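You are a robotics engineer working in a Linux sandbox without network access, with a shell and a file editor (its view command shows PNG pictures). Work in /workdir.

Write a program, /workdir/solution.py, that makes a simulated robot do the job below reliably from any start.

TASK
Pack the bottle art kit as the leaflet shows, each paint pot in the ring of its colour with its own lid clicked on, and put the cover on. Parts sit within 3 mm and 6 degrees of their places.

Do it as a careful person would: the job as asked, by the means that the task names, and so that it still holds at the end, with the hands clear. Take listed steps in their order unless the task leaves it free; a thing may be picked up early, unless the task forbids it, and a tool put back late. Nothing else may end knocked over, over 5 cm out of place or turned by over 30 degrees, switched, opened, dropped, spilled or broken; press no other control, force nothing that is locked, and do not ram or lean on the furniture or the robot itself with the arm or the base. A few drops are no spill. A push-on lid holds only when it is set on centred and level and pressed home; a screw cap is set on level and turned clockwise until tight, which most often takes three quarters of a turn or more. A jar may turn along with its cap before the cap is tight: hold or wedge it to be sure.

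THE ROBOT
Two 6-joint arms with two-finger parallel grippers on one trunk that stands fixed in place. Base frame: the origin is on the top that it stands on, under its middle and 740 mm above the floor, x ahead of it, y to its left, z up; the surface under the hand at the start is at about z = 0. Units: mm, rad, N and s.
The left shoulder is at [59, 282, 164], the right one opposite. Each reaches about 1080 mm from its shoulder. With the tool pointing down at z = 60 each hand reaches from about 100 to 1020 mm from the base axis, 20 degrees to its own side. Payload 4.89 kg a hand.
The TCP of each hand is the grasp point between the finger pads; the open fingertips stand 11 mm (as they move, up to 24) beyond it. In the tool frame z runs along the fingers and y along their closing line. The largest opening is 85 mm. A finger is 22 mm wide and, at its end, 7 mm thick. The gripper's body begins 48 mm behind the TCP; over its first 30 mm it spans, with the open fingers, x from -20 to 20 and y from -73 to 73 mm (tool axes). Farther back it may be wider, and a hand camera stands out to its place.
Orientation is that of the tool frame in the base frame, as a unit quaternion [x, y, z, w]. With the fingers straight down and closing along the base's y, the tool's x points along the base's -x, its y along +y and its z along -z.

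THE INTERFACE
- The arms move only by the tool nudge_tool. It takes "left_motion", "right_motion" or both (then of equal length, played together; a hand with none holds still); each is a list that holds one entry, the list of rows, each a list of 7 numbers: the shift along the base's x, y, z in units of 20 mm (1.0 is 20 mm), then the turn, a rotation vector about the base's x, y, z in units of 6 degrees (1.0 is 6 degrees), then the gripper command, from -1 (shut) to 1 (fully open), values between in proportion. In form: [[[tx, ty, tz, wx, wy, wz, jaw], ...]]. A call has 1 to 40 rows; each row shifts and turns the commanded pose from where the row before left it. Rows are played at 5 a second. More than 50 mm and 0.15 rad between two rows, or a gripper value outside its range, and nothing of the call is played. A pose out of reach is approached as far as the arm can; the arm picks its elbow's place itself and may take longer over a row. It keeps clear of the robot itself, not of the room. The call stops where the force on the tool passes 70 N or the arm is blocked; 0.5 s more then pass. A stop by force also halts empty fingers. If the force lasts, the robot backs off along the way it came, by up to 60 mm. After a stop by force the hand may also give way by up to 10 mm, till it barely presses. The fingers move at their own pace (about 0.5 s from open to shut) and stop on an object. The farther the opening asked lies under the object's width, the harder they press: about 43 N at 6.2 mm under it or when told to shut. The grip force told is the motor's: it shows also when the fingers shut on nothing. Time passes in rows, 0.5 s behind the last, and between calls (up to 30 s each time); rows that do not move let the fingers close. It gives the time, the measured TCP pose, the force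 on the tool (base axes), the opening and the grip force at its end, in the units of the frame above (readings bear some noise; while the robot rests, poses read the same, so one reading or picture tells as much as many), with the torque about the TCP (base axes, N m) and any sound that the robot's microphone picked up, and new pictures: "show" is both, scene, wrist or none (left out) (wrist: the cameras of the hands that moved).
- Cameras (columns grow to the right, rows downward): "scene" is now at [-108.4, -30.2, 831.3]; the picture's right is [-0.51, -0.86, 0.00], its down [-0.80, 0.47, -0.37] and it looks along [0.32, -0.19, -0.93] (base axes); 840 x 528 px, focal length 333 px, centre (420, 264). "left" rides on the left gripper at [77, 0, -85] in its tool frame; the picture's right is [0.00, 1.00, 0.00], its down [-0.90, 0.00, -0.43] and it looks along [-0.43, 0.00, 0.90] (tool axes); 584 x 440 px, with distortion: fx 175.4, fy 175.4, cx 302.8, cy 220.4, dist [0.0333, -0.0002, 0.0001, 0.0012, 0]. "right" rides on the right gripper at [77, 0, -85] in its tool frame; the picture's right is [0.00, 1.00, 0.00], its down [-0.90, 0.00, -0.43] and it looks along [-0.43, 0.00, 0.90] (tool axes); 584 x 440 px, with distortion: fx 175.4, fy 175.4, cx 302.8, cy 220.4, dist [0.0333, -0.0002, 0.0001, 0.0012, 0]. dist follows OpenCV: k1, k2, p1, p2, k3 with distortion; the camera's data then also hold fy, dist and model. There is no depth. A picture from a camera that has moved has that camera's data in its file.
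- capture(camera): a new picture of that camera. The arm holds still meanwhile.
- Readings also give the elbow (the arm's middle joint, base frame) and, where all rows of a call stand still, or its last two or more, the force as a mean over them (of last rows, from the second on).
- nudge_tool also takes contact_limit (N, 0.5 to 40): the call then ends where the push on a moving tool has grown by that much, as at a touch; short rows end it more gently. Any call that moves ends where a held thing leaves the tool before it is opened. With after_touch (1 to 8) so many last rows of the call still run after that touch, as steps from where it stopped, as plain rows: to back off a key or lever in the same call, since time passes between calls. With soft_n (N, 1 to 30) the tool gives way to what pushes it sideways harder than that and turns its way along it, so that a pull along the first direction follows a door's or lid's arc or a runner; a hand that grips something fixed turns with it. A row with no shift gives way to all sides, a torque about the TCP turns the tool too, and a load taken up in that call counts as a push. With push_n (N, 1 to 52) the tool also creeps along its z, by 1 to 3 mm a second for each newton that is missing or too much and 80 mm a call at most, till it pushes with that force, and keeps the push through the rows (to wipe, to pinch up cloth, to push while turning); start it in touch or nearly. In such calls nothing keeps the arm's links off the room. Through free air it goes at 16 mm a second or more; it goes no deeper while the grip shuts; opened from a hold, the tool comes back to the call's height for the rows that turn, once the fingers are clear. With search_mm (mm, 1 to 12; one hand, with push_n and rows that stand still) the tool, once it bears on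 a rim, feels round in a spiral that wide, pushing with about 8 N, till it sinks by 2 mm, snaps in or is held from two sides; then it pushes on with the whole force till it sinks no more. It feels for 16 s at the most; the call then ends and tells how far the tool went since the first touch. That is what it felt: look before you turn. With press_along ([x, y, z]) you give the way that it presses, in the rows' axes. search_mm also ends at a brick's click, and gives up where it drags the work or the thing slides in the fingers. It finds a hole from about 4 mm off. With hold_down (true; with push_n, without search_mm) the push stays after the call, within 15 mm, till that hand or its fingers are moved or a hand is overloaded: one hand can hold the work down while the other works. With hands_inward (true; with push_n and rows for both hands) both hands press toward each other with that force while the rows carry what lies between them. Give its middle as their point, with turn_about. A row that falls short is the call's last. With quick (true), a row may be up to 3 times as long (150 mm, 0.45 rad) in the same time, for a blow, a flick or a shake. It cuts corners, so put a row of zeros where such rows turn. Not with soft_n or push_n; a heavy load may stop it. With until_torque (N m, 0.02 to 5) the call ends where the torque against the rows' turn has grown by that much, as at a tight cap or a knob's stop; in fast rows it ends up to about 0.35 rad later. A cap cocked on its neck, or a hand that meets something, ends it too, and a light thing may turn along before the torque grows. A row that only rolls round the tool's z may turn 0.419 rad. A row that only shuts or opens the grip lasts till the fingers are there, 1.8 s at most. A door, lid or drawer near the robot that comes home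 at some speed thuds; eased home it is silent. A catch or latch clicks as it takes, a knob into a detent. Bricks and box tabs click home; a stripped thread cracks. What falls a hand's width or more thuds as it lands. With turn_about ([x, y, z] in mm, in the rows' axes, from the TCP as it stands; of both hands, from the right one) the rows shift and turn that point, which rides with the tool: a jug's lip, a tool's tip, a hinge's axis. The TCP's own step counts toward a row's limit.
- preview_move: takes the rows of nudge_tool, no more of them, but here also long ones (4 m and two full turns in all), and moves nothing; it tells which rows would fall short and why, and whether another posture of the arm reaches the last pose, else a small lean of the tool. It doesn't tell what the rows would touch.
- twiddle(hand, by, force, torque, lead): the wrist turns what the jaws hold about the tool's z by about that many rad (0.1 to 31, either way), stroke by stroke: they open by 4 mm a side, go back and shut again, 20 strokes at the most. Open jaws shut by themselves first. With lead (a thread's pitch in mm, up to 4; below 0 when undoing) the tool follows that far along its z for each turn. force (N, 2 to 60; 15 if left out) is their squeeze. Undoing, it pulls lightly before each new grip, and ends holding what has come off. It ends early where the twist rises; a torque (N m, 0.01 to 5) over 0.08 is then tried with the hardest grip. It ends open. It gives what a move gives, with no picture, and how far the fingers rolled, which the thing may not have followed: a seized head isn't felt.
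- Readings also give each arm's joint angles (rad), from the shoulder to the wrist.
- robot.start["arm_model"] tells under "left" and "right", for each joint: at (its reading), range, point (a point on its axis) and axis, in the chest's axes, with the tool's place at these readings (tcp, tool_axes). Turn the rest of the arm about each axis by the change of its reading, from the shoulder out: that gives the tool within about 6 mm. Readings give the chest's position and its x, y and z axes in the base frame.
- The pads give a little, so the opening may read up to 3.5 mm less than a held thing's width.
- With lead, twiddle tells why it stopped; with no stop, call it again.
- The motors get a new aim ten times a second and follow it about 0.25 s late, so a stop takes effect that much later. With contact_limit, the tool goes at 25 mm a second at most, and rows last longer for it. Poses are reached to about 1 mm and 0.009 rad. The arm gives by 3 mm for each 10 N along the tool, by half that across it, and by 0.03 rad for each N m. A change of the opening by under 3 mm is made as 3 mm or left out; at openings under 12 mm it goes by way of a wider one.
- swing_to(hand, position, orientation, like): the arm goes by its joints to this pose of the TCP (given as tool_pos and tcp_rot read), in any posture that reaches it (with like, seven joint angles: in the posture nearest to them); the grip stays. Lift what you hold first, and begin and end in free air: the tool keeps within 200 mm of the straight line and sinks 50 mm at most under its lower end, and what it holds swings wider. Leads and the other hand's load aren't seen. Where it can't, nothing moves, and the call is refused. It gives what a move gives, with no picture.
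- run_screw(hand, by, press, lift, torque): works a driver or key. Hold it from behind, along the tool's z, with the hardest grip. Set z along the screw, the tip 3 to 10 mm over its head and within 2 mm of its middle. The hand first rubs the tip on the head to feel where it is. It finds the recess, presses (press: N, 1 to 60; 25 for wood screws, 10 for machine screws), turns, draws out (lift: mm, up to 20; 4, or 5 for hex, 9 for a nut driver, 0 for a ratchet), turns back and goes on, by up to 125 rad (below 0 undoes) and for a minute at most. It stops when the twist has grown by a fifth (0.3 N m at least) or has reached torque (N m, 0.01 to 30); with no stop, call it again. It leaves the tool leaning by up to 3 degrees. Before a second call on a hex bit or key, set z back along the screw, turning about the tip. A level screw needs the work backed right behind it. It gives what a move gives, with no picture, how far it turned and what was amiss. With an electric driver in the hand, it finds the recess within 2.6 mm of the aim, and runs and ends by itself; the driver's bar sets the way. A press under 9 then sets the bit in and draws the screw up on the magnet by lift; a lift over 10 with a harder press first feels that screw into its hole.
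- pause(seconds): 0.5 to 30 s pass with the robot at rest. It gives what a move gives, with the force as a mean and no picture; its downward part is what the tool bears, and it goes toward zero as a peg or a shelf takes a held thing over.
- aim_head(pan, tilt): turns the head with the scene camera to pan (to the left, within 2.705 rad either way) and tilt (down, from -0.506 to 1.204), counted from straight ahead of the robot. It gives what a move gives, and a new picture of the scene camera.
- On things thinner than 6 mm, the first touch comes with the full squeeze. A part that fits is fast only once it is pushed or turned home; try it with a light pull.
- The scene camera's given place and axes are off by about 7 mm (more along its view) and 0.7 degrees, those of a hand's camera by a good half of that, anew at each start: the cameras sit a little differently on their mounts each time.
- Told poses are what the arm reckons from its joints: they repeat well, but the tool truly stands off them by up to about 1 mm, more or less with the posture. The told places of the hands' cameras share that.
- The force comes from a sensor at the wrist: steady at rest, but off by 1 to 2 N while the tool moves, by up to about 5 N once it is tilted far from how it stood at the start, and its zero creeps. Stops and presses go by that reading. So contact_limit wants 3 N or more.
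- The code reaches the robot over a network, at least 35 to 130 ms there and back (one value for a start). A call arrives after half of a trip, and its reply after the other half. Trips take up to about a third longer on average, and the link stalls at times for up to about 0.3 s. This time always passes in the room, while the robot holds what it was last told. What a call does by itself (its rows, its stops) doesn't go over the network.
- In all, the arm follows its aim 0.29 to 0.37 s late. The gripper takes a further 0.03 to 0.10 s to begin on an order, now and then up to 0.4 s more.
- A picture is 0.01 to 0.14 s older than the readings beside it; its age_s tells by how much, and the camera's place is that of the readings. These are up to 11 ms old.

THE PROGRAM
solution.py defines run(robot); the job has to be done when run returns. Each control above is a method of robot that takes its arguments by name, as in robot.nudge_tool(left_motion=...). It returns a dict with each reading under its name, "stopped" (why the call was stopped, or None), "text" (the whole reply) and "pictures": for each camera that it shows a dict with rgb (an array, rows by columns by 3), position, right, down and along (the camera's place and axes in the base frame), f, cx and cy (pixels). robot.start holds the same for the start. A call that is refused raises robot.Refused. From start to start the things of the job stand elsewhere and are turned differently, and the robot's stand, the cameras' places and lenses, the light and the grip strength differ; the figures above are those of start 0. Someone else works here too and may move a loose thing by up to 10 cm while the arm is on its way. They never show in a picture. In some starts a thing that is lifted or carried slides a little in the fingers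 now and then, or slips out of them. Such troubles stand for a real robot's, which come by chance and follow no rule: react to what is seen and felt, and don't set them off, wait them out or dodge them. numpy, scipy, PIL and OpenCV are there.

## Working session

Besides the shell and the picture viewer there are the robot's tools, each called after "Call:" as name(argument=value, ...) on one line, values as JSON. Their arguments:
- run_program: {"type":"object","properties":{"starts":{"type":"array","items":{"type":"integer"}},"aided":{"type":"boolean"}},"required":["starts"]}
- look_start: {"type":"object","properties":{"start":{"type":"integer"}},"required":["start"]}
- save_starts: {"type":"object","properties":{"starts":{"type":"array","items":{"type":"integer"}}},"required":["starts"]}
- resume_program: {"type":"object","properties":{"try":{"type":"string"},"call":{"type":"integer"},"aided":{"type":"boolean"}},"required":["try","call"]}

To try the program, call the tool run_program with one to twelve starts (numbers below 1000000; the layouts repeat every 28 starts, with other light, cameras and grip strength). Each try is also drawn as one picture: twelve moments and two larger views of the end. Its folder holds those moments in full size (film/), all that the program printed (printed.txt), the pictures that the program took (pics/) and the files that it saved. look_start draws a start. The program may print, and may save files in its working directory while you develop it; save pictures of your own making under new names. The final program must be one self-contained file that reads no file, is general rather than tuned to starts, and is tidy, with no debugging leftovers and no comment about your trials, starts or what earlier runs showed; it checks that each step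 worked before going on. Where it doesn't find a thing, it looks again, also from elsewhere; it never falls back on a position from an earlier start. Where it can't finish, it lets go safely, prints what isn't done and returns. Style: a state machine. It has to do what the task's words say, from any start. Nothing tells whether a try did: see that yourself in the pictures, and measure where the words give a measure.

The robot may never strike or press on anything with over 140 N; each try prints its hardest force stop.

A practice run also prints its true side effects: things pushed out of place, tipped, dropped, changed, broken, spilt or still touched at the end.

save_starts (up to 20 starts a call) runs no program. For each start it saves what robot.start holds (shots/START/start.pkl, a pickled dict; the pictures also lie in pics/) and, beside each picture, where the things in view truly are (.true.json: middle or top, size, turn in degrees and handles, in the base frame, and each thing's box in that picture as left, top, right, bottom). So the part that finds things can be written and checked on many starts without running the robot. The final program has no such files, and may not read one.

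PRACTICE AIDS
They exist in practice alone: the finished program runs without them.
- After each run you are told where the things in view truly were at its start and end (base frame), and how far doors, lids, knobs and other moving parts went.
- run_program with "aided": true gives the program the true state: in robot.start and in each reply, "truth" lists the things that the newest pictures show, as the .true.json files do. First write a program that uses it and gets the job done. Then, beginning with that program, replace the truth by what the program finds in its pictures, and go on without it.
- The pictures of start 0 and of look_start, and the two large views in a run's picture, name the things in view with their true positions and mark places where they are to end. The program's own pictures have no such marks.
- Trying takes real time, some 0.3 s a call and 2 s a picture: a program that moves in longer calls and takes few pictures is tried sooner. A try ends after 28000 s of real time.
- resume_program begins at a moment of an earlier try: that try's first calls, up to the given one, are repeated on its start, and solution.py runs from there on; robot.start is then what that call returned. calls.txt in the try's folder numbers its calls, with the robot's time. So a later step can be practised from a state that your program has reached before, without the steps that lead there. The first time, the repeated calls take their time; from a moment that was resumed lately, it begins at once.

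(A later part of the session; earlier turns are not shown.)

```bash
cd /workdir && cat src/p3_plan.py src/p4_arm.py
```

```text
# ---------------------------------------------------------------------------
# Planning of grasps, placements and routes
# ---------------------------------------------------------------------------
LOOK_HEIGHT = 55.0          # of the hand above a grasp, for the last look
ABOVE_PLACE = 40.0          # of a part above its place, before it is let down


def raised(tool, height, along=Z):
    return shift(height * along) @ tool


def shortfall(room, wanted):
    return np.maximum(1 - room / wanted, 0)


def rate_columns(space, tools, alongs, heights, opening, load=None):
    """Cost of going straight in to each of the poses; infinite where something is in the way."""
    stack = np.repeat(tools[:, None], len(heights), 1)
    stack[..., :3, 3] += np.array(heights)[:, None] * np.broadcast_to(alongs, (len(tools), 3))[:, None]
    cost = np.full(len(tools), np.inf)
    fits = np.flatnonzero(space.hand_room(stack[:, 0], opening) > 1)
    if len(fits):
        stack = stack[fits].reshape(-1, 4, 4)
        arm = space.arm_room(stack, opening, load).reshape(len(fits), -1).min(1)
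        hand = space.hand_room(stack, opening).reshape(len(fits), -1)[:, 1:].min(1)
        cost[fits] = np.where((hand > 1) & (arm > 0), 5 * shortfall(hand, 6) + 3 * shortfall(arm, 25), np.inf)
    return cost


def hand_lean(tools):
    return np.arccos(np.clip(-tools[:, 2, 2], -1, 1)) / DEG


def plan_places(world, part, held, goal, surface, most_drop, near=None):
    """Ways to bring the part, held as `held`, to `goal` in the frame `surface`, best first.

    Each is (cost, tool pose with the part in its place, height above that at which to let go).
    """
    kind, up = part.kind, surface[:3, 2]
    tools = np.array([surface @ goal @ spin @ inverse(held) for spin in kind.spins])
    opening = kind.width + 5
    lowest = carry(inverse(surface) @ tools, hand_balls(opening)[:, :3])[..., 2].min(1)
    drops = np.maximum(1.6 - lowest, 0)
    usable = drops <= most_drop
    if not usable.any():
        return []
    tools, drops = tools[usable], drops[usable]
    releases = np.array([raised(tool, drop, up) for tool, drop in zip(tools, drops)])
    cost = rate_columns(world.space(part), releases, up, (0, 4.5, 18, ABOVE_PLACE + 15), opening, carry(held, kind.skin))
    cost += drops / 3 + hand_lean(tools) / 15
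    rings = carry(world.case.pose, (*np.mean(list(WELLS.values()), 0), 0))
    cost += np.linalg.norm(carry(tools, CAMERA_AT[None])[:, 0, :2] - rings[:2], axis=1) / 100
    if near is not None:
        cost += angle_of(tools @ inverse(near)) / DEG / 4
    return [(cost[i], tools[i], drops[i]) for i in np.argsort(cost) if np.isfinite(cost[i])]


class Pick:
    def __init__(self, cost, grasp, width, tool, along, opening):
        self.cost, self.grasp, self.width, self.tool, self.along, self.opening = cost, grasp, width, tool, along, opening


def plan_picks(world, part, tool_now, choice=None):
    """Of the part's grasps or of the given choice, those that can be reached, best first."""
    space, picks = world.space(part), []
    grasps, widths, costs = map(np.array, zip(*(choice or part.kind.grasps)))
    tools = part.pose @ grasps
    joints, slant = joints_for(tools), np.abs(tools[:, 2, 1])
    usable = (hand_lean(tools) < 70) & (slant < (0.8 if choice else 0.6)) & np.isfinite(joints).all(1)
    costs = costs + 0.25 * np.abs(joints[:, 5] - joints_for(tool_now[None])[0, 5]) + 5 * slant
    for spare, penalty in ((18, 0), (10, 1.5), (6, 3)):
        if len([pick for pick in picks if pick.cost < penalty + 2]) > 3:
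            break
        for width, from_above in itertools.product(np.unique(widths[usable]), (False, True)):
            chosen = np.flatnonzero(usable & (widths == width))
            alongs = np.tile(Z, (len(chosen), 1)) if from_above else -tools[chosen, :3, 2]
            rated = rate_columns(space, tools[chosen], alongs, (0, 4.5, 18, 35, LOOK_HEIGHT), width + spare)
            picks += [Pick(costs[i] + cost + penalty + 0.5 * from_above, grasps[i], width, tools[i], along, width + spare)
                      for i, along, cost in zip(chosen, alongs, rated) if np.isfinite(cost)]
    return sorted(picks, key=lambda pick: pick.cost)


class Transfer:
    """A part's way to its place in the case or, if a spot is given, to that pose on the board."""

    def __init__(self, world, part, spot=None, most_drop=1.0):
        self.world, self.part, self.spot = world, part, spot
        self.most_drop = part.kind.drop if spot is None else most_drop
        self.entry = part.kind.entry if spot is None else 0.0
        self.pick = None

    def surface(self):
        return self.world.case.pose if self.spot is None else shift(0, 0, BOARD_TOP)

    def goal(self):
        return self.world.case.pose @ self.part.place if self.spot is None else self.spot

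    def places(self, held, near=None):
        surface = self.surface()
        return plan_places(self.world, self.part, held, inverse(surface) @ self.goal(), surface, self.most_drop, near)

    def plan(self, picks):
        """Chooses the pick that serves best for both ends; tells whether there is one."""
        best, costs = np.inf, {}
        for pick in picks:
            if pick.cost >= best:
                break
            held = inverse(pick.grasp)
            key = tuple(np.round(held[:3, 2 * self.part.kind.round:], 1).ravel() + 0.0)
            if key not in costs:
                costs[key] = min([cost for cost, _, _ in self.places(held)], default=np.inf)
            if pick.cost + costs[key] < best:
                best, self.pick = pick.cost + costs[key], pick
        return self.pick is not None


def standing(kind, turned):
    """The attitude of a part, turned that way, that rests on the board with its middle above the origin."""
    attitude = turned @ shift(-kind.middle)
    return raised(attitude, BOARD_TOP - carry(attitude, kind.skin)[:, 2].min())


def free_spots(world, part, attitude, near, room=30.0, apart=25.0):
    """Poses on the board at which the part has room around it, the nearest to `near` first."""
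    spots = carry(world.board, [(x, y, 0) for x in range(-312, -22, 10) for y in range(-405, 406, 10)])
    others = [thing for thing in world.things() if thing is not part]
    skin = carry(attitude, part.kind.skin)
    solids = [solid for thing in others for solid in thing.solids()] + world.racks + world.fixtures + ROBOT_BODY
    cores = np.array([thing.middle() for thing in others] + [rack.pose[:3, 3] for rack in world.racks])
    rooms = [solid.distance(spots[:, None] + skin).min(1) for solid in solids]
    rooms += [solid.at(attitude).distance(cores - spots[:, None]).min(1) for solid in part.kind.solids]
    rooms = np.min(rooms, 0)
    cost = np.linalg.norm(spots[:, :2] - near[:2], axis=1) / 100 + 5 * shortfall(rooms, room)
    chosen = []
    for i in np.argsort(cost):
        if rooms[i] > 4 and all(np.linalg.norm(spots[i] - other) >= apart for other in chosen):
            chosen.append(spots[i])
            yield shift(spots[i]) @ attitude


def handy_spots(world, part, tilts):
    """Where to set a part down so as to take it anew; a round one at those of the tilts at which it can rest."""
    kind, near = part.kind, np.array([300.0, part.pose[1, 3] / 2, 0])
    if kind is COVER:
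        attitudes, near = [standing(kind, tipped(yaw_of(part.pose) / DEG + 30 * k)) for k in (0, 1, -1, 3)], np.array([420.0, -400, 0])
    elif kind is BOTTLE:
        attitudes = [standing(kind, tipped(90 * k)) for k in range(4)]
    else:
        possible = {BRUSH: (90,), DAUBER: (0, 90), LID: (0, 90, 180) if tilt_of(part.pose) > 60 * DEG else (0,)}.get(kind, tilts)
        attitudes = [standing(kind, tipped(90 * k, tilt)) for tilt in tilts if tilt in possible for k in range(4 if tilt == 90 else 1)]
    for attitude in attitudes:
        yield from itertools.islice(free_spots(world, part, attitude, near, 45, 50), 5)


def supposing(part, pose, question):
    """The answer to the question if the part were at the pose."""
    true_pose, part.pose = part.pose, pose
    try:
        return question()
    finally:
        part.pose = true_pose


def plan_transfer(world, part, tool, stages=2):
    """The next transfer that brings the part on toward its place, by way of the board if it must."""
    picks = plan_picks(world, part, tool)
    direct = Transfer(world, part)
    if direct.plan(picks):
        return direct
    for spot in handy_spots(world, part, (0, 90)[:stages]) if picks else ():
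        staged = Transfer(world, part, spot, 6.0 if part.kind is LID and tilt_of(part.pose) > 1 > tilt_of(spot) else 1.0)
        if staged.plan(picks) and supposing(part, spot, lambda: plan_transfer(world, part, tool, min(stages - 1, int(tilt_of(spot) > 1)))):
            return staged
    return None


def plan_rescue(world, part, tool):
    """A transfer that takes a part out of a tight spot by any grasp at all, and sets it down on the board, if need be askew."""
    picks = plan_picks(world, part, tool, part.kind.grasps + part.kind.makeshifts)[:40]
    as_it_lies = [standing(part.kind, tipped(yaw) @ turn(rotvec_of(part.pose))) for yaw in (0, 60, -60)]
    askew = (spot for attitude in as_it_lies for spot in itertools.islice(free_spots(world, part, attitude, 380 * X, 45, 50), 5))
    for spot in itertools.chain(handy_spots(world, part, (0, 90)), askew) if picks else ():
        rescue = Transfer(world, part, spot, 6.0)
        if rescue.plan([pick for pick in picks if pick.cost < picks[0].cost + 4]):
            return rescue
    return None


def plan_clearing(world, part, tool):
    """A transfer that takes a loose neighbour out of the part's way."""
    def distance(other):
        return min(solid.distance(carry(part.pose, part.kind.skin)).min() for solid in other.solids())

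    def opens_up():
        return plan_transfer(world, part, tool, 1)

    loose = [other for other in world.parts if other is not part and other.pose is not None and not other.packed]
    for other in sorted(loose, key=distance)[:3]:
        picks = plan_picks(world, other, tool)
        if picks and supposing(other, None, opens_up):
            lying = other.kind.round and tilt_of(other.pose) > 1
            attitude = standing(other.kind, tipped(np.arctan2(*other.pose[1::-1, 2 * lying]) / DEG, 90 * lying))
            away = other.middle() + 25 * unit(other.middle() - part.middle())
            for spot in itertools.islice(free_spots(world, other, attitude, away, 8 if other.kind is COVER else 30, 15), 25):
                clearing = Transfer(world, other, spot)
                if supposing(other, spot, lambda: plan_picks(world, part, tool) and opens_up()) and clearing.plan(picks):
                    return clearing
    return None


def finger_poses(world, point, leans, edge=0.0):
    """Poses of the hand with its shut fingertips at a point of the case, and their leans. Leaning, they are shifted by `edge`."""
    level = shift(point) @ turn(rotvec_of(world.case.pose))
    ways = list(itertools.product(POT.spins, leans))
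    return (np.array([level @ spin @ turn(lean * DEG * Y) @ DOWN @ shift(edge * np.sign(lean), 0, -fingertip(0)) for spin, lean in ways]),
            np.array([abs(lean) for _, lean in ways]))


def plan_presses(world, part, tool_now):
    """Poses in which the shut fingers bear on the middle of the part's top, best first."""
    up = world.case.pose[:3, 2]
    top = part.middle() + up * ((carry(part.pose, part.kind.skin) - part.middle()) @ up).max()
    tools, leans = finger_poses(world, top, (0, 12, -12, 24, -24, 36, -36), edge=11)
    cost = rate_columns(world.space(part), tools, up, (0, 8, 30, LOOK_HEIGHT), 0) + angle_of(tools @ inverse(tool_now)) / DEG / 10 + leans / 4
    return [tools[i] for i in np.argsort(cost) if np.isfinite(cost[i])]


def plan_drags(world, step, tool_now):
    """Poses in which the shut fingers stand in the case's middle well and can go on by `step`, best first."""
    tools, leans = finger_poses(world, carry(world.case.pose, (*WELLS['black'], -7.5)), (0, 8, -8, 16, -16))
    room = np.min([world.space().arm_room(shift(way) @ tools, 0) for way in (0 * Z, step, LOOK_HEIGHT * Z, step + LOOK_HEIGHT * Z)], 0)
    cost = 3 * shortfall(room, 15) + angle_of(tools @ inverse(tool_now)) / DEG / 60 + leans / 4
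    return [tools[i] for i in np.argsort(cost) if room[i] > 0]


def plan_slide(world):
    """How to slide the case, if at all, so that the hand has room, better with some to spare, to put everything in and on."""
    def has_room(step):
        bare = World()
        bare.board, bare.fixtures, bare.surveyed, bare.case.pose = world.board, world.fixtures, True, shift(step) @ world.case.pose
        return all(any(Transfer(bare, part).places(inverse(grasp)) for grasp, _, _ in part.kind.grasps[::3 + 21 * (part.kind in (POT, LID))])
                   for part in bare.parts[::-1] if part.kind is not DAUBER)

    others = [solid for part in world.parts if not part.packed for solid in part.solids()] + world.racks
    outline = carry(world.case.pose, np.vstack([solid.skin(8) for solid in CASE_BODY]))
    steps = [carry(turn(angle * DEG * Z), length * X) for length in (20, 30, 40) for angle in (0, 30, -30, 60, -60, 90, -90)]
    for spare in (8 * X, 0 * X):
        if has_room(-spare):
            return None
        for step in steps:
            if min(solid.distance(outline + step).min() for solid in others) > 6 and has_room(0.8 * step - spare):
                return step
    return None


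def plan_route(space, start, goal, opening, load=None, margin=12.0):
    """Legs (end pose, extra turns) from start to goal, as low and direct as the room allows, or None."""
    ends = space.hand_room(np.array([start, goal]), opening, load)
    slack = min(space.arm_room(np.array([start, goal]), opening, load).min(), 0) - 0.5

    def clear(tools, wanted):
        return (space.arm_room(tools, opening, load).min() >= slack
                and space.hand_room(tools, opening, load).min() >= wanted
                and np.abs(np.diff(joints_for(tools), axis=0)).max() < 0.4)

    def across(a, b):
        for extra in (0, 1, -1):
            tools = blend(a, b, extra)
            if clear(tools, min(margin, space.hand_room(np.array([a, b]), opening, load).min() - 1)):
                return b, extra

    def stations(a, b):
        for (x, y), share in itertools.product(((330, -150), (260, 60), (400, -330), (380, 120), (300, -560)),
                                               (0.5, 0.0, 1.0)):
            for extra in (0, 1, -1):
                tools = blend(a, b, extra)
                station = tools[int(share * (len(tools) - 1))].copy()
                station[:3, 3] = x, y, max(a[2, 3], b[2, 3])
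                yield station

    for detour, rise in itertools.product((False, True), (0, 15, 35, 60, 100)):
        level = max(start[2, 3], goal[2, 3]) + rise
        a, b = raised(start, level - start[2, 3]), raised(goal, level - goal[2, 3])
        if rise == 0 and ends.min() >= 40:
            a, b = start, goal
        up, down = blend(start, a), blend(b, goal)
        if space.hand_room(np.array([a, b]), opening, load).min() < margin and gap(a, b) > 30:
            continue
        if not (clear(up, min(ends[0], margin) - 3) and clear(down, min(ends[1], margin) - 3)):
            continue
        for station in stations(a, b) if detour else [None]:
            legs = [across(a, b)] if station is None else [across(a, station)]
            if station is not None and legs[0] is not None:
                legs.append(across(station, b))
            if all(leg is not None for leg in legs):
                return [(a, 0)] + legs + [(goal, 0)]
    return None


# ---------------------------------------------------------------------------
# Moving the arms
# ---------------------------------------------------------------------------
class Trouble(Exception):
    """A step did not work out; the state machine decides how to go on."""


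class Stuck(Exception):
    """The job cannot be finished."""


class Arm:
    """The right arm, which does the work, and the parking of the left one."""

    def __init__(self, robot, refused):
        self.robot, self.reading, self.refused = robot, robot.start, refused
        self.opening = FULL_OPENING
        self.heard_click = False

    def pose(self, side='right'):
        rotvec = Rotation.from_quat(self.reading[f'{side}_tcp_rot']).as_rotvec()
        return shift(self.reading[f'{side}_tool_pos']) @ turn(rotvec)

    @property
    def width(self):
        return self.reading['right_gripper_width']

    @property
    def force(self):
        return np.array(self.reading['right_ft_force'])

    def play(self, tools, side='right', **options):
        """Goes through the poses, one a row, and tells whether the call was stopped."""
        jaw = 2 * (self.opening if side == 'right' else FULL_OPENING) / FULL_OPENING - 1
        steps = np.diff(tools[:, :3, 3], axis=0) / 20
        turns = rotvec_of(tools[1:] @ inverse(tools[:-1])) / (6 * DEG)
        rows = np.column_stack([steps, turns, np.full(len(steps), jaw)]).tolist()
        for first in range(0, len(rows), 40):
            self.reading = self.robot.nudge_tool(**{f'{side}_motion': [rows[first:first + 40]]}, **options)
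            self.heard_click |= any('heard' in line and ('snap' in line or 'click' in line) for line in self.reading['text'].splitlines())
            LOG('  call', REC.n, self.pose()[:3, 3], 'F', self.force, 'w', self.width, (self.reading['stopped'] or '')[:90], [l for l in self.reading['text'].splitlines() if 'heard' in l]) if self.reading['stopped'] or 'heard' in self.reading['text'] else 0  #DBG
            if self.reading['stopped'] or gap(self.pose(side), tools[min(first + 40, len(rows))]) > 20:
                break
        return bool(self.reading['stopped'])

    def fell_short(self, tools):
        """Tells whether the arm did not get to the last of the poses, and if so notes the one that it refused."""
        misses = np.linalg.norm(tools[:, :3, 3] - self.pose()[:3, 3], axis=1) + 100 * angle_of(tools @ inverse(self.pose()))
        if misses[-1] < 3.5 + 0.3 * np.linalg.norm(self.force):
            return False
        self.refused.append(tools[min(misses.argmin() + 1, len(tools) - 1)])
        LOG('  SHORT', REC.n, misses[-1], self.refused[-1][:3, 3], joints_for(self.refused[-1][None])[0] / DEG)  #DBG
        return True

    def follow(self, legs, step=40.0):
        """Moves through free air along legs (end pose, extra turns), pausing for a row at each corner."""
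        tools = [self.pose()]
        for end, extra_turns in legs:
            if gap(tools[-1], end) > 0.3 or angle_of(end @ inverse(tools[-1])) > 0.003:
                tools += list(blend(tools[-1], end, extra_turns, step, 0.14))[int(len(tools) == 1):]
        if len(tools) > 1:
            if self.play(np.array(tools)) and 'left the tool' in self.reading['stopped']:
                raise Trouble('the load has moved in the fingers')
            if self.fell_short(np.array(tools)):
                raise Trouble('the arm was held up on its way')

    def feel(self, stages, limit):
        """Moves through stages (end pose, mm a row), but no farther than a touch; tells whether it touched."""
        tools = [self.pose()]
        for end, step in stages:
            tools += list(blend(tools[-1], end, 0, step, 0.05))[1:]
        touched = self.play(np.array(tools), contact_limit=limit)
        if not touched and self.fell_short(np.array(tools)):
            self.play(blend(self.pose(), tools[0], 0, 10))
            raise Trouble('the arm does not reach that far')
        return touched

    def stay(self, rows=1, **options):
        return self.play(np.array([self.pose()] * (rows + 1)), **options)

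    def set_opening(self, opening):
        self.opening = opening
        self.stay()

    def withdraw(self, height, along=Z):
        """Draws back in a straight line, also out of a press."""
        goal = raised(self.pose(), height, along)
        for _ in range(3):
            self.play(blend(self.pose(), goal, 0, 14))
            if gap(self.pose(), goal) < 3:
                return
        raise Trouble('the hand does not come free')

    def park_left(self):
        """Draws the left arm back and folds it upright, out of the right one's way."""
        start = self.pose('left')
        drawn = shift(430 - start[0, 3], 0, 0) @ start
        first = joints_for((MIRROR @ drawn @ MIRROR)[None])[0]
        upright = np.r_[first[0], PARKED[1:5], first[5]]
        joints = np.vstack([np.linspace(first, upright, 18), np.linspace(upright, PARKED, 18)[1:]])
        tools = np.concatenate([blend(start, drawn, step=40), MIRROR @ link_frames(joints)[-1] @ MIRROR])
        if self.play(tools, 'left') or gap(self.pose('left'), tools[-1]) > 40:
            raise Trouble('the left arm could not be parked')
```

```bash
cd /workdir && cat src/p5_fit.py
```

```text
# ---------------------------------------------------------------------------
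# Pictures, and fitting the outline of a known shape to their edges
# ---------------------------------------------------------------------------
class View:
    """A picture of the hand camera; `mount` is the camera's pose in the tool frame."""

    def __init__(self, picture, tool, opening, mount):
        self.image = picture['rgb'].astype(np.float32)
        self.layers = {}
        self.size = np.array(self.image.shape[1::-1])
        self.focal = np.array([picture['f'], picture.get('fy', picture['f'])])
        self.centre = np.array([picture['cx'], picture['cy']])
        self.distortion = np.array(picture.get('dist', np.zeros(5)), float)
        self.tool, self.opening = tool, opening
        self.set_mount(mount)

    def set_mount(self, mount):
        self.camera = self.tool @ mount
        self.eye = self.camera[:3, 3]
        self.free = np.zeros(self.image.shape[:2], np.uint8)
        self.free[3:-3, 3:-3] = 1
        tip, half = fingertip(self.opening), self.opening / 2
        pad = box((-11.8, half - 1, tip - 38), (11.8, half + 9, tip + 1)).corners()
        links = np.array([(x, half + y, tip - back) for x in (-15, 15) for y, back in ((0, 25), (14, 22), (36, 46), (0, 90), (50, 90))])
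        palm = box((-22, -45, -75), (24, 45, -58)).corners()
        for points in (pad, links, pad * (1, -1, 1), links * (1, -1, 1), palm):
            self.blank(carry(self.tool, points))

    def blank(self, points):
        """Marks the hull of the points as hidden."""
        points = points[(points - self.eye) @ self.camera[:3, 2] > 15]
        if len(points) > 2:
            cv2.fillConvexPoly(self.free, cv2.convexHull(np.round(self.project(points)).astype(np.int32)), 0)

    def project(self, points):
        q = (points - self.eye) @ self.camera[:3, :3]
        x, y = (q[..., i] / np.maximum(q[..., 2], 1.0) for i in (0, 1))
        r = np.minimum(x * x + y * y, 20)
        k1, k2, p1, p2, k3 = self.distortion
        gain = 1 + r * (k1 + r * (k2 + r * k3))
        return np.stack([x * gain + 2 * p1 * x * y + p2 * (r + 2 * x * x),
                         y * gain + 2 * p2 * x * y + p1 * (r + 2 * y * y)], -1) * self.focal + self.centre

    def at_height(self, pixels, z):
        """Where the rays through the pixels meet the level z."""
        matrix = np.array([[self.focal[0], 0, self.centre[0]], [0, self.focal[1], self.centre[1]], [0, 0, 1]])
        flat = cv2.undistortPointsIter(np.array(pixels, float).reshape(-1, 1, 2), matrix, self.distortion,
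                                       None, None, (cv2.TERM_CRITERIA_COUNT, 20, 0))[:, 0]
        rays = np.column_stack([flat, np.ones(len(flat))]) @ self.camera[:3, :3].T
        return self.eye + rays * (z - self.eye[2]) / np.minimum(rays[:, 2:], -1e-3)

    def lookup(self, layer, pixels):
        index = np.clip(np.round(pixels), 0, self.size - 1).astype(int)
        return layer[index[..., 1], index[..., 0]]

    def sees(self, points, solids=()):
        """Which of the points are in the picture and not behind the hand or one of the solids."""
        seen = self.lookup(self.free, self.project(points)) > 0
        if len(solids) and seen.any():
            rays = points[:, None] + unit(self.eye - points)[:, None] * RAY_STEPS[:, None]
            middle = points.mean(0)
            reach = np.linalg.norm(rays - middle, axis=-1).max()
            for solid in solids:
                if solid.distance(middle) < reach:
                    seen &= solid.distance(rays).min(1) > 1.0
        return seen

    def find_edges(self, pixels, normals, reach):
        """Offset along each normal of the clearest edge within reach, and that edge's contrast."""
        offsets = np.arange(-reach - 2, reach + 2.01, 0.25)
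        across = pixels[:, None] + normals[:, None] * offsets[:, None]
        sideways = normals[:, None, ::-1] * (1, -1)
        profile = sum(cv2.remap(self.image, (across + k * sideways).astype(np.float32), None, cv2.INTER_CUBIC,
                                borderMode=cv2.BORDER_REPLICATE) for k in (-0.9, 0, 0.9)) / 3
        slope = 4 * np.linalg.norm(gaussian_filter1d(profile, 2.0, axis=1, order=1), axis=2)
        left, middle, right = slope[:, 7:-9], slope[:, 8:-8], slope[:, 9:-7]
        offsets = offsets[8:-8]
        merit = np.sqrt(middle) * np.exp(-(offsets / reach) ** 2) * ((middle >= left) & (middle > right))
        rows, best = np.arange(len(pixels)), merit.argmax(1)
        left, middle, right = left[rows, best], middle[rows, best], right[rows, best]
        fine = 0.125 * (left - right) / np.minimum(left - 2 * middle + right, -1e-6)
        return offsets[best] + np.clip(fine, -0.2, 0.2), np.where(merit[rows, best] > 0, middle, 0)


def told_mount(picture, tool):
    axes = np.column_stack([picture['right'], picture['down'], picture['along']])
    return inverse(tool) @ shift(picture['position']) @ turn(Rotation.from_matrix(axes).as_rotvec())


RAY_STEPS = np.array([3.0, 6, 10, 15, 21, 28, 36, 46, 58, 72, 88])


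class Lines:
    """Edges that show from wherever one looks down on them: points, directions along them, weights."""

    def __init__(self, points, tangents, weights):
        self.points, self.tangents, self.weights = points, tangents, weights

    def outline(self, eye):
        return self.points, self.tangents, self.weights


def lines_of(*loops):
    """Lines from closed polygons, each given as (corners, spacing, weight)."""
    points, tangents, weights = [], [], []
    for corners, spacing, weight in loops:
        for a, b in zip(corners, np.roll(corners, -1, 0)):
            count = max(int(np.linalg.norm(b - a) / spacing), 1)
            points += [a + (b - a) * (k + 0.5) / count for k in range(count)]
            tangents += [unit(b - a)] * count
            weights += [weight] * count
    return Lines(np.array(points), np.array(tangents), np.array(weights))


def rectangle(half_x, half_y, z=0.0, centre=(0, 0)):
    return np.array([(centre[0] + i * half_x, centre[1] + j * half_y, z) for i, j in ((1, 1), (-1, 1), (-1, -1), (1, -1))])


class Mesh:
    """A shape lofted along z through sections (z, radius or (half x, half y, squareness), paint up to the next)."""

    def __init__(self, sections, inner=(), frame=np.eye(4), around=40, crease=0.0, borders=1.0, hoops=1.0):
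        angle = (np.arange(around) + 0.5) * 2 * np.pi / around
        rings, paints, sharp = [], [], []
        for (z0, size0, paint), (z1, size1, _) in zip(sections, sections[1:]):
            a, b = (np.array([z, *(size if np.ndim(size) else (size, size, 2))], float) for z, size in ((z0, size0), (z1, size1)))
            count = int(np.abs(b - a)[:3].max() / 3.5) + 1
            rings += [a + (b - a) * k / count for k in range(count)]
            paints += [paint] * count
        z, half_x, half_y, power = np.array(rings + [b]).T[..., None]
        scale = (np.abs(np.cos(angle)) ** power + np.abs(np.sin(angle)) ** power) ** (-1 / power)
        grid = carry(frame, np.stack([half_x * scale * np.cos(angle), half_y * scale * np.sin(angle), z + 0 * angle], -1))
        turned = np.roll(grid, -1, 1)
        vector_area = np.cross(turned[1:] - grid[:-1], grid[1:] - turned[:-1]).reshape(-1, 3) / 2
        self.centres = ((grid[:-1] + grid[1:] + turned[:-1] + turned[1:]) / 4).reshape(-1, 3)
        self.normals, self.areas = unit(vector_area), np.linalg.norm(vector_area, axis=1)
        self.paints = np.repeat(paints, around)
        face = np.arange(len(self.centres)).reshape(-1, around)
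        self.first = np.r_[face[:-1].ravel(), face.ravel()]
        self.second = np.r_[face[1:].ravel(), np.roll(face, -1, 1).ravel()]
        starts = np.vstack([grid[1:-1].reshape(-1, 3), turned[:-1].reshape(-1, 3)])
        ends = np.vstack([turned[1:-1].reshape(-1, 3), turned[1:].reshape(-1, 3)])
        self.points, self.tangents = (starts + ends) / 2, unit(ends - starts)
        self.lengths = np.linalg.norm(ends - starts, axis=1)
        bend = (self.normals[self.first] * self.normals[self.second]).sum(1)
        self.convex = ((self.centres[self.second] - self.centres[self.first]) * self.normals[self.first]).sum(1) < 1e-6
        self.painted = (self.paints[self.first] != self.paints[self.second]) * borders
        self.creased = (bend < 0.5) & self.convex
        self.weights = self.lengths / 2.2 * ((self.paints[self.first] != 'metal') | (self.paints[self.second] != 'metal'))
        self.weights[:face[1:].size] *= hoops
        self.inner, self.crease = inner, crease

    def patches(self, eye):
        """Points on the visible faces with their paints, and points just outside the silhouette."""
        facing = (self.normals * unit(eye - self.centres)).sum(1)
        shown = np.cumsum(self.areas * np.maximum(facing, 0))
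        faces = np.searchsorted(shown, (np.arange(90) + 0.5) / 90 * shown[-1])
        faces = faces[self.unhidden(self.centres[faces], eye)]
        rim = np.cumsum(self.lengths * (facing[self.first] * facing[self.second] < 0) * self.convex)
        edges = np.searchsorted(rim, (np.arange(40) + 0.5) / 40 * rim[-1])
        outward = unit(np.cross(self.tangents[edges], eye - self.points[edges]))
        outward *= np.sign((outward * (self.normals[self.first[edges]] + self.normals[self.second[edges]])).sum(1))[:, None]
        halo = self.points[edges] + 3.5 * outward
        return self.centres[faces], self.paints[faces], halo[self.misses(halo, eye)]

    def misses(self, points, eye):
        """Which lines of sight through the points pass the shape by."""
        rays = points[:, None] + unit(eye - points)[:, None] * np.arange(-30, 31, 4.0)[:, None]
        return np.all([solid.distance(rays).min(1) > 1 for solid in self.inner] + [np.ones(len(points), bool)], 0)

    def outline(self, eye):
        """The edges that show from `eye` (in the shape's frame): silhouette, borders of paint and creases."""
        facing = (self.normals * unit(eye - self.centres)).sum(1)
        a, b = facing[self.first], facing[self.second]
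        inside = np.minimum(a, b) > 0.15
        rim = (a * b < 0) & self.convex
        rim[rim] = self.unhidden(self.points[rim], eye, -1)
        weights = self.weights * np.maximum.reduce([rim, inside * self.painted, self.crease * (inside & self.creased)])
        chosen = np.flatnonzero(weights > 0.02)
        chosen = chosen[self.unhidden(self.points[chosen], eye)]
        return self.points[chosen], self.tangents[chosen], weights[chosen]

    def unhidden(self, points, eye, way=1):
        """Which of the points on the shape have no other part of it in front (or with way=-1, behind)."""
        rays = points[:, None] + way * unit(eye - points)[:, None] * RAY_STEPS[1:8, None]
        return np.all([solid.distance(rays).min(1) > -0.5 for solid in self.inner] + [np.ones(len(points), bool)], 0)


class Compound:
    def __init__(self, *shapes):
        self.shapes = shapes

    def outline(self, eye):
        return [np.concatenate(column) for column in zip(*(shape.outline(eye) for shape in self.shapes))]


class Sighting:
    """A shape's outline matched with the edges in one view."""

    def __init__(self, view, shape, pose, reach, hiders=()):
        points, tangents, weights = shape.outline(carry(inverse(pose), view.eye))
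        points, tangents = carry(pose, points), tangents @ pose[:3, :3].T
        seen = view.sees(points, hiders) if len(points) else np.zeros(0, bool)
        self.share = weights[seen].sum() / max(weights.sum(), 1e-9)
        self.points, self.tangents, self.weights = points[seen], tangents[seen], weights[seen]
        self.misses = self.contrast = np.zeros(0)
        self.slopes = np.zeros((0, 3))
        if seen.any():
            pixels = view.project(self.points)
            jacobian = np.stack([view.project(self.points + 0.1 * axis) - pixels for axis in np.eye(3)], -1) / 0.1
            along = np.einsum('nij,nj->ni', jacobian, self.tangents)
            normals = unit(along)[:, ::-1] * (1, -1)
            self.weights = self.weights * np.minimum(np.linalg.norm(along, axis=1), 1.2)
            self.misses, self.contrast = view.find_edges(pixels, normals, reach)
            self.slopes = np.einsum('ni,nij->nj', normals, jacobian)
        self.trust = self.weights * self.contrast ** 2 / (self.contrast ** 2 + 8.0 ** 2)

    def rows(self, frame):
        """How the misses shrink with a small shift and turn of the shape in the given frame."""
        return np.hstack([self.slopes @ frame[:3, :3], np.cross(self.points - frame[:3, 3], self.slopes) @ frame[:3, :3]])


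def traced(view, shape, pose, hiders):
    """A held shape's outline, laid on the edges that this view shows. Those across the pads count most: they move if it slides."""
    seen = Sighting(view, shape, pose, 1.5, hiders)
    clear = (seen.contrast > 6) & (np.abs(seen.misses) < 1.3)
    points = seen.points + seen.slopes * (seen.misses / np.maximum((seen.slopes ** 2).sum(1), 1e-6))[:, None]
    weights = seen.weights * np.clip(2 * np.abs(seen.tangents @ view.tool[:3, 1]), 0.12, 1)
    return Lines(carry(inverse(pose), points[clear]), seen.tangents[clear] @ pose[:3, :3], weights[clear])


def edge_match(view, shape, pose, offsets):
    """The share of the shape's outline that lies on edges, with the pose shifted by each of the offsets."""
    points, tangents, weights = shape.outline(carry(inverse(pose), view.eye))
    points = carry(pose, points) + offsets[:, None]
    pixels = view.project(points)
    normals = unit(view.project(points + 0.1 * tangents @ pose[:3, :3].T) - pixels)[..., ::-1] * (1, -1)
    sides = [cv2.remap(view.image, (pixels + side * normals).astype(np.float32), None, cv2.INTER_LINEAR) for side in (-1, 1)]
    contrast = np.linalg.norm(sides[0] - sides[1], axis=-1) * view.lookup(view.free, pixels)
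    return (contrast / (contrast + 20)) @ weights / weights.sum()


def motion(change):
    return shift(change[:3]) @ turn(change[3:])


def moved(frame, change):
    return frame @ motion(change) @ inverse(frame)


def solve(rows, misses, trust, change, spread, softness):
    """One robust least-squares step; `change` is held to zero within `spread`."""
    step = np.zeros(len(change))
    for _ in range(4):
        weights = trust / (1 + ((misses - rows @ step) / softness) ** 2)
        normal = rows.T @ (weights[:, None] * rows) + np.diag(spread ** -2.0)
        step = np.linalg.solve(normal, rows.T @ (weights * misses) - change / spread ** 2)
    return step, normal


class Fit:
    """The pose near `guess` at which the shape's outline lies best on the edges in the views.

    spread: how far off the guess may be along (mm) and about (degrees) the axes of `frame`.
    support: the share of the visible outline that lies on an edge; length: how much of it is visible.
    """

    def __init__(self, shape, guess, views, frame, spread, hiders=(), reaches=(4, 3, 2, 1.5, 1.5)):
        spread = np.array(spread, float) * (1, 1, 1, DEG, DEG, DEG)
        self.change, self.pose = np.zeros(6), guess
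        for reach in reaches:
            sightings = [Sighting(view, shape, self.pose, reach, hiders) for view in views]
            rows = np.vstack([sighting.rows(shift(self.change[:3] @ frame[:3, :3].T) @ frame) for sighting in sightings])
            misses, trust, weights, contrast = (np.concatenate([getattr(sighting, name) for sighting in sightings])
                                                for name in ('misses', 'trust', 'weights', 'contrast'))
            step, normal = solve(rows, misses, trust, self.change, spread, 0.3 * reach)
            self.change = self.change + step
            self.pose = moved(frame, self.change) @ guess
        self.length = weights.sum()
        self.share = max(sighting.share for sighting in sightings)
        self.support = weights[(np.abs(misses - rows @ step) < 0.7) & (contrast > 3.5)].sum() / max(self.length, 1e-9)
        self.covariance = np.linalg.inv(normal)
        self.error = np.sqrt(np.diag(self.covariance))


# How the things look. The paint 'own' is the part's colour.
RING_RADIUS = 20.5
CASE_LINES = lines_of(*[(circle(RING_RADIUS / np.cos(np.pi / 48), 0, 48, well), 9, 1.0) for well in WELLS.values()],
                      (circle(13.9, 0, 32, DAUBER_HOLE), 9, 0.3), (rectangle(*POCKET_HALF, 0, POCKET), 4, 0.3),
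                      (rectangle(120, 75), 4, 0.4))
BOARD_LINES = lines_of((rectangle(*BOARD.half[:2], BOARD_TOP, BOARD.pose[:2, 3]), 10, 1.0))
BOARD_LINES.weights[BOARD_LINES.points[:, 0] > -1] = 0.3        # the far edge runs along the leaflet's foot
ALONG_X = shift(0, 0, 9.5) @ turn(90 * DEG * Y)
POT_SECTIONS = [(0, 0, 'white'), (0, 12.5, 'white'), (3.6, 13.9, 'own'), (19.5, 13.9, 'white'), (21, 13.9, 'white'), (23.2, 12.2, 'white'),
                (27.4, 12.6, 'white'), (29.9, 11.2, 'white'), (29.9, 10.25, 'own'), (29.9, 0, None)]
POT.mesh = Mesh(POT_SECTIONS, POT.solids)
WHITE_POT_MESH = Mesh(POT_SECTIONS, POT.solids, borders=0.0)
LID.mesh = Mesh([(0, 0, 'own'), (0, 15.2, 'own'), (10.3, 15.6, 'own'), (10.4, 0, None)], crease=0.3)
LID_TURNED_OVER = shift(0, 0, 10.4) @ turn(np.pi * X)
DAUBER.mesh = Mesh([(0, 0, 'sponge'), (0, 12.5, 'sponge'), (18.2, 12.5, 'wood'), (18.2, 6.85, 'wood'), (37.5, 6.85, 'wood'), (37.5, 0, None)],
                   DAUBER.solids, crease=0.4)
BRUSH.mesh = Mesh([(-80, 0, 'own'), (-80, 2.8, 'own'), (-73, 5, 'own'), (40.7, 5, 'metal'), (60, 2, 'metal'), (60, 0, None)], around=20, hoops=3.0)
HANDLE_REVERSED = shift(0, 0, -39.3) @ turn(np.pi * X)
BOTTLE.mesh = Mesh([(-46.4, 0, 'own'), (-46.4, (8, 19.1, 4), 'own'), (-44, (9, 21.7, 4), 'own'), (10, (9, 23, 4), 'own'), (16, (9, 21.7, 4), 'own'),
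                    (20, (8.7, 18.3, 3.5), 'own'), (23, (8.6, 12, 2.5), 'own'), (24, 9.5, 'own'), (34, 7.7, 'own'), (45, 6.8, 'own'), (45, 0, None)],
                   [box((-45, -19, 1.5), (19, 19, 17.5)), rod((19, 0, 9.5), (44, 0, 9.5), 6.5)], ALONG_X)
COVER.mesh = Mesh([(-28.8, 0, 'handle'), (-28.8, (9.5, 7.65, 12), 'handle'), (28.8, (9.5, 7.65, 12), 'handle'), (28.8, 0, None)],
                  frame=shift(0, 0, 52.1) @ ALONG_X)
COVER_OUTLINE = Compound(COVER.mesh, lines_of((rectangle(123.5, 78.5, 50.7), 5, 0.3)))


def outline_of(part):
    if part.kind is COVER:
        return COVER_OUTLINE
    return WHITE_POT_MESH if (part.kind, part.colour) == (POT, 'white') else part.kind.mesh
```

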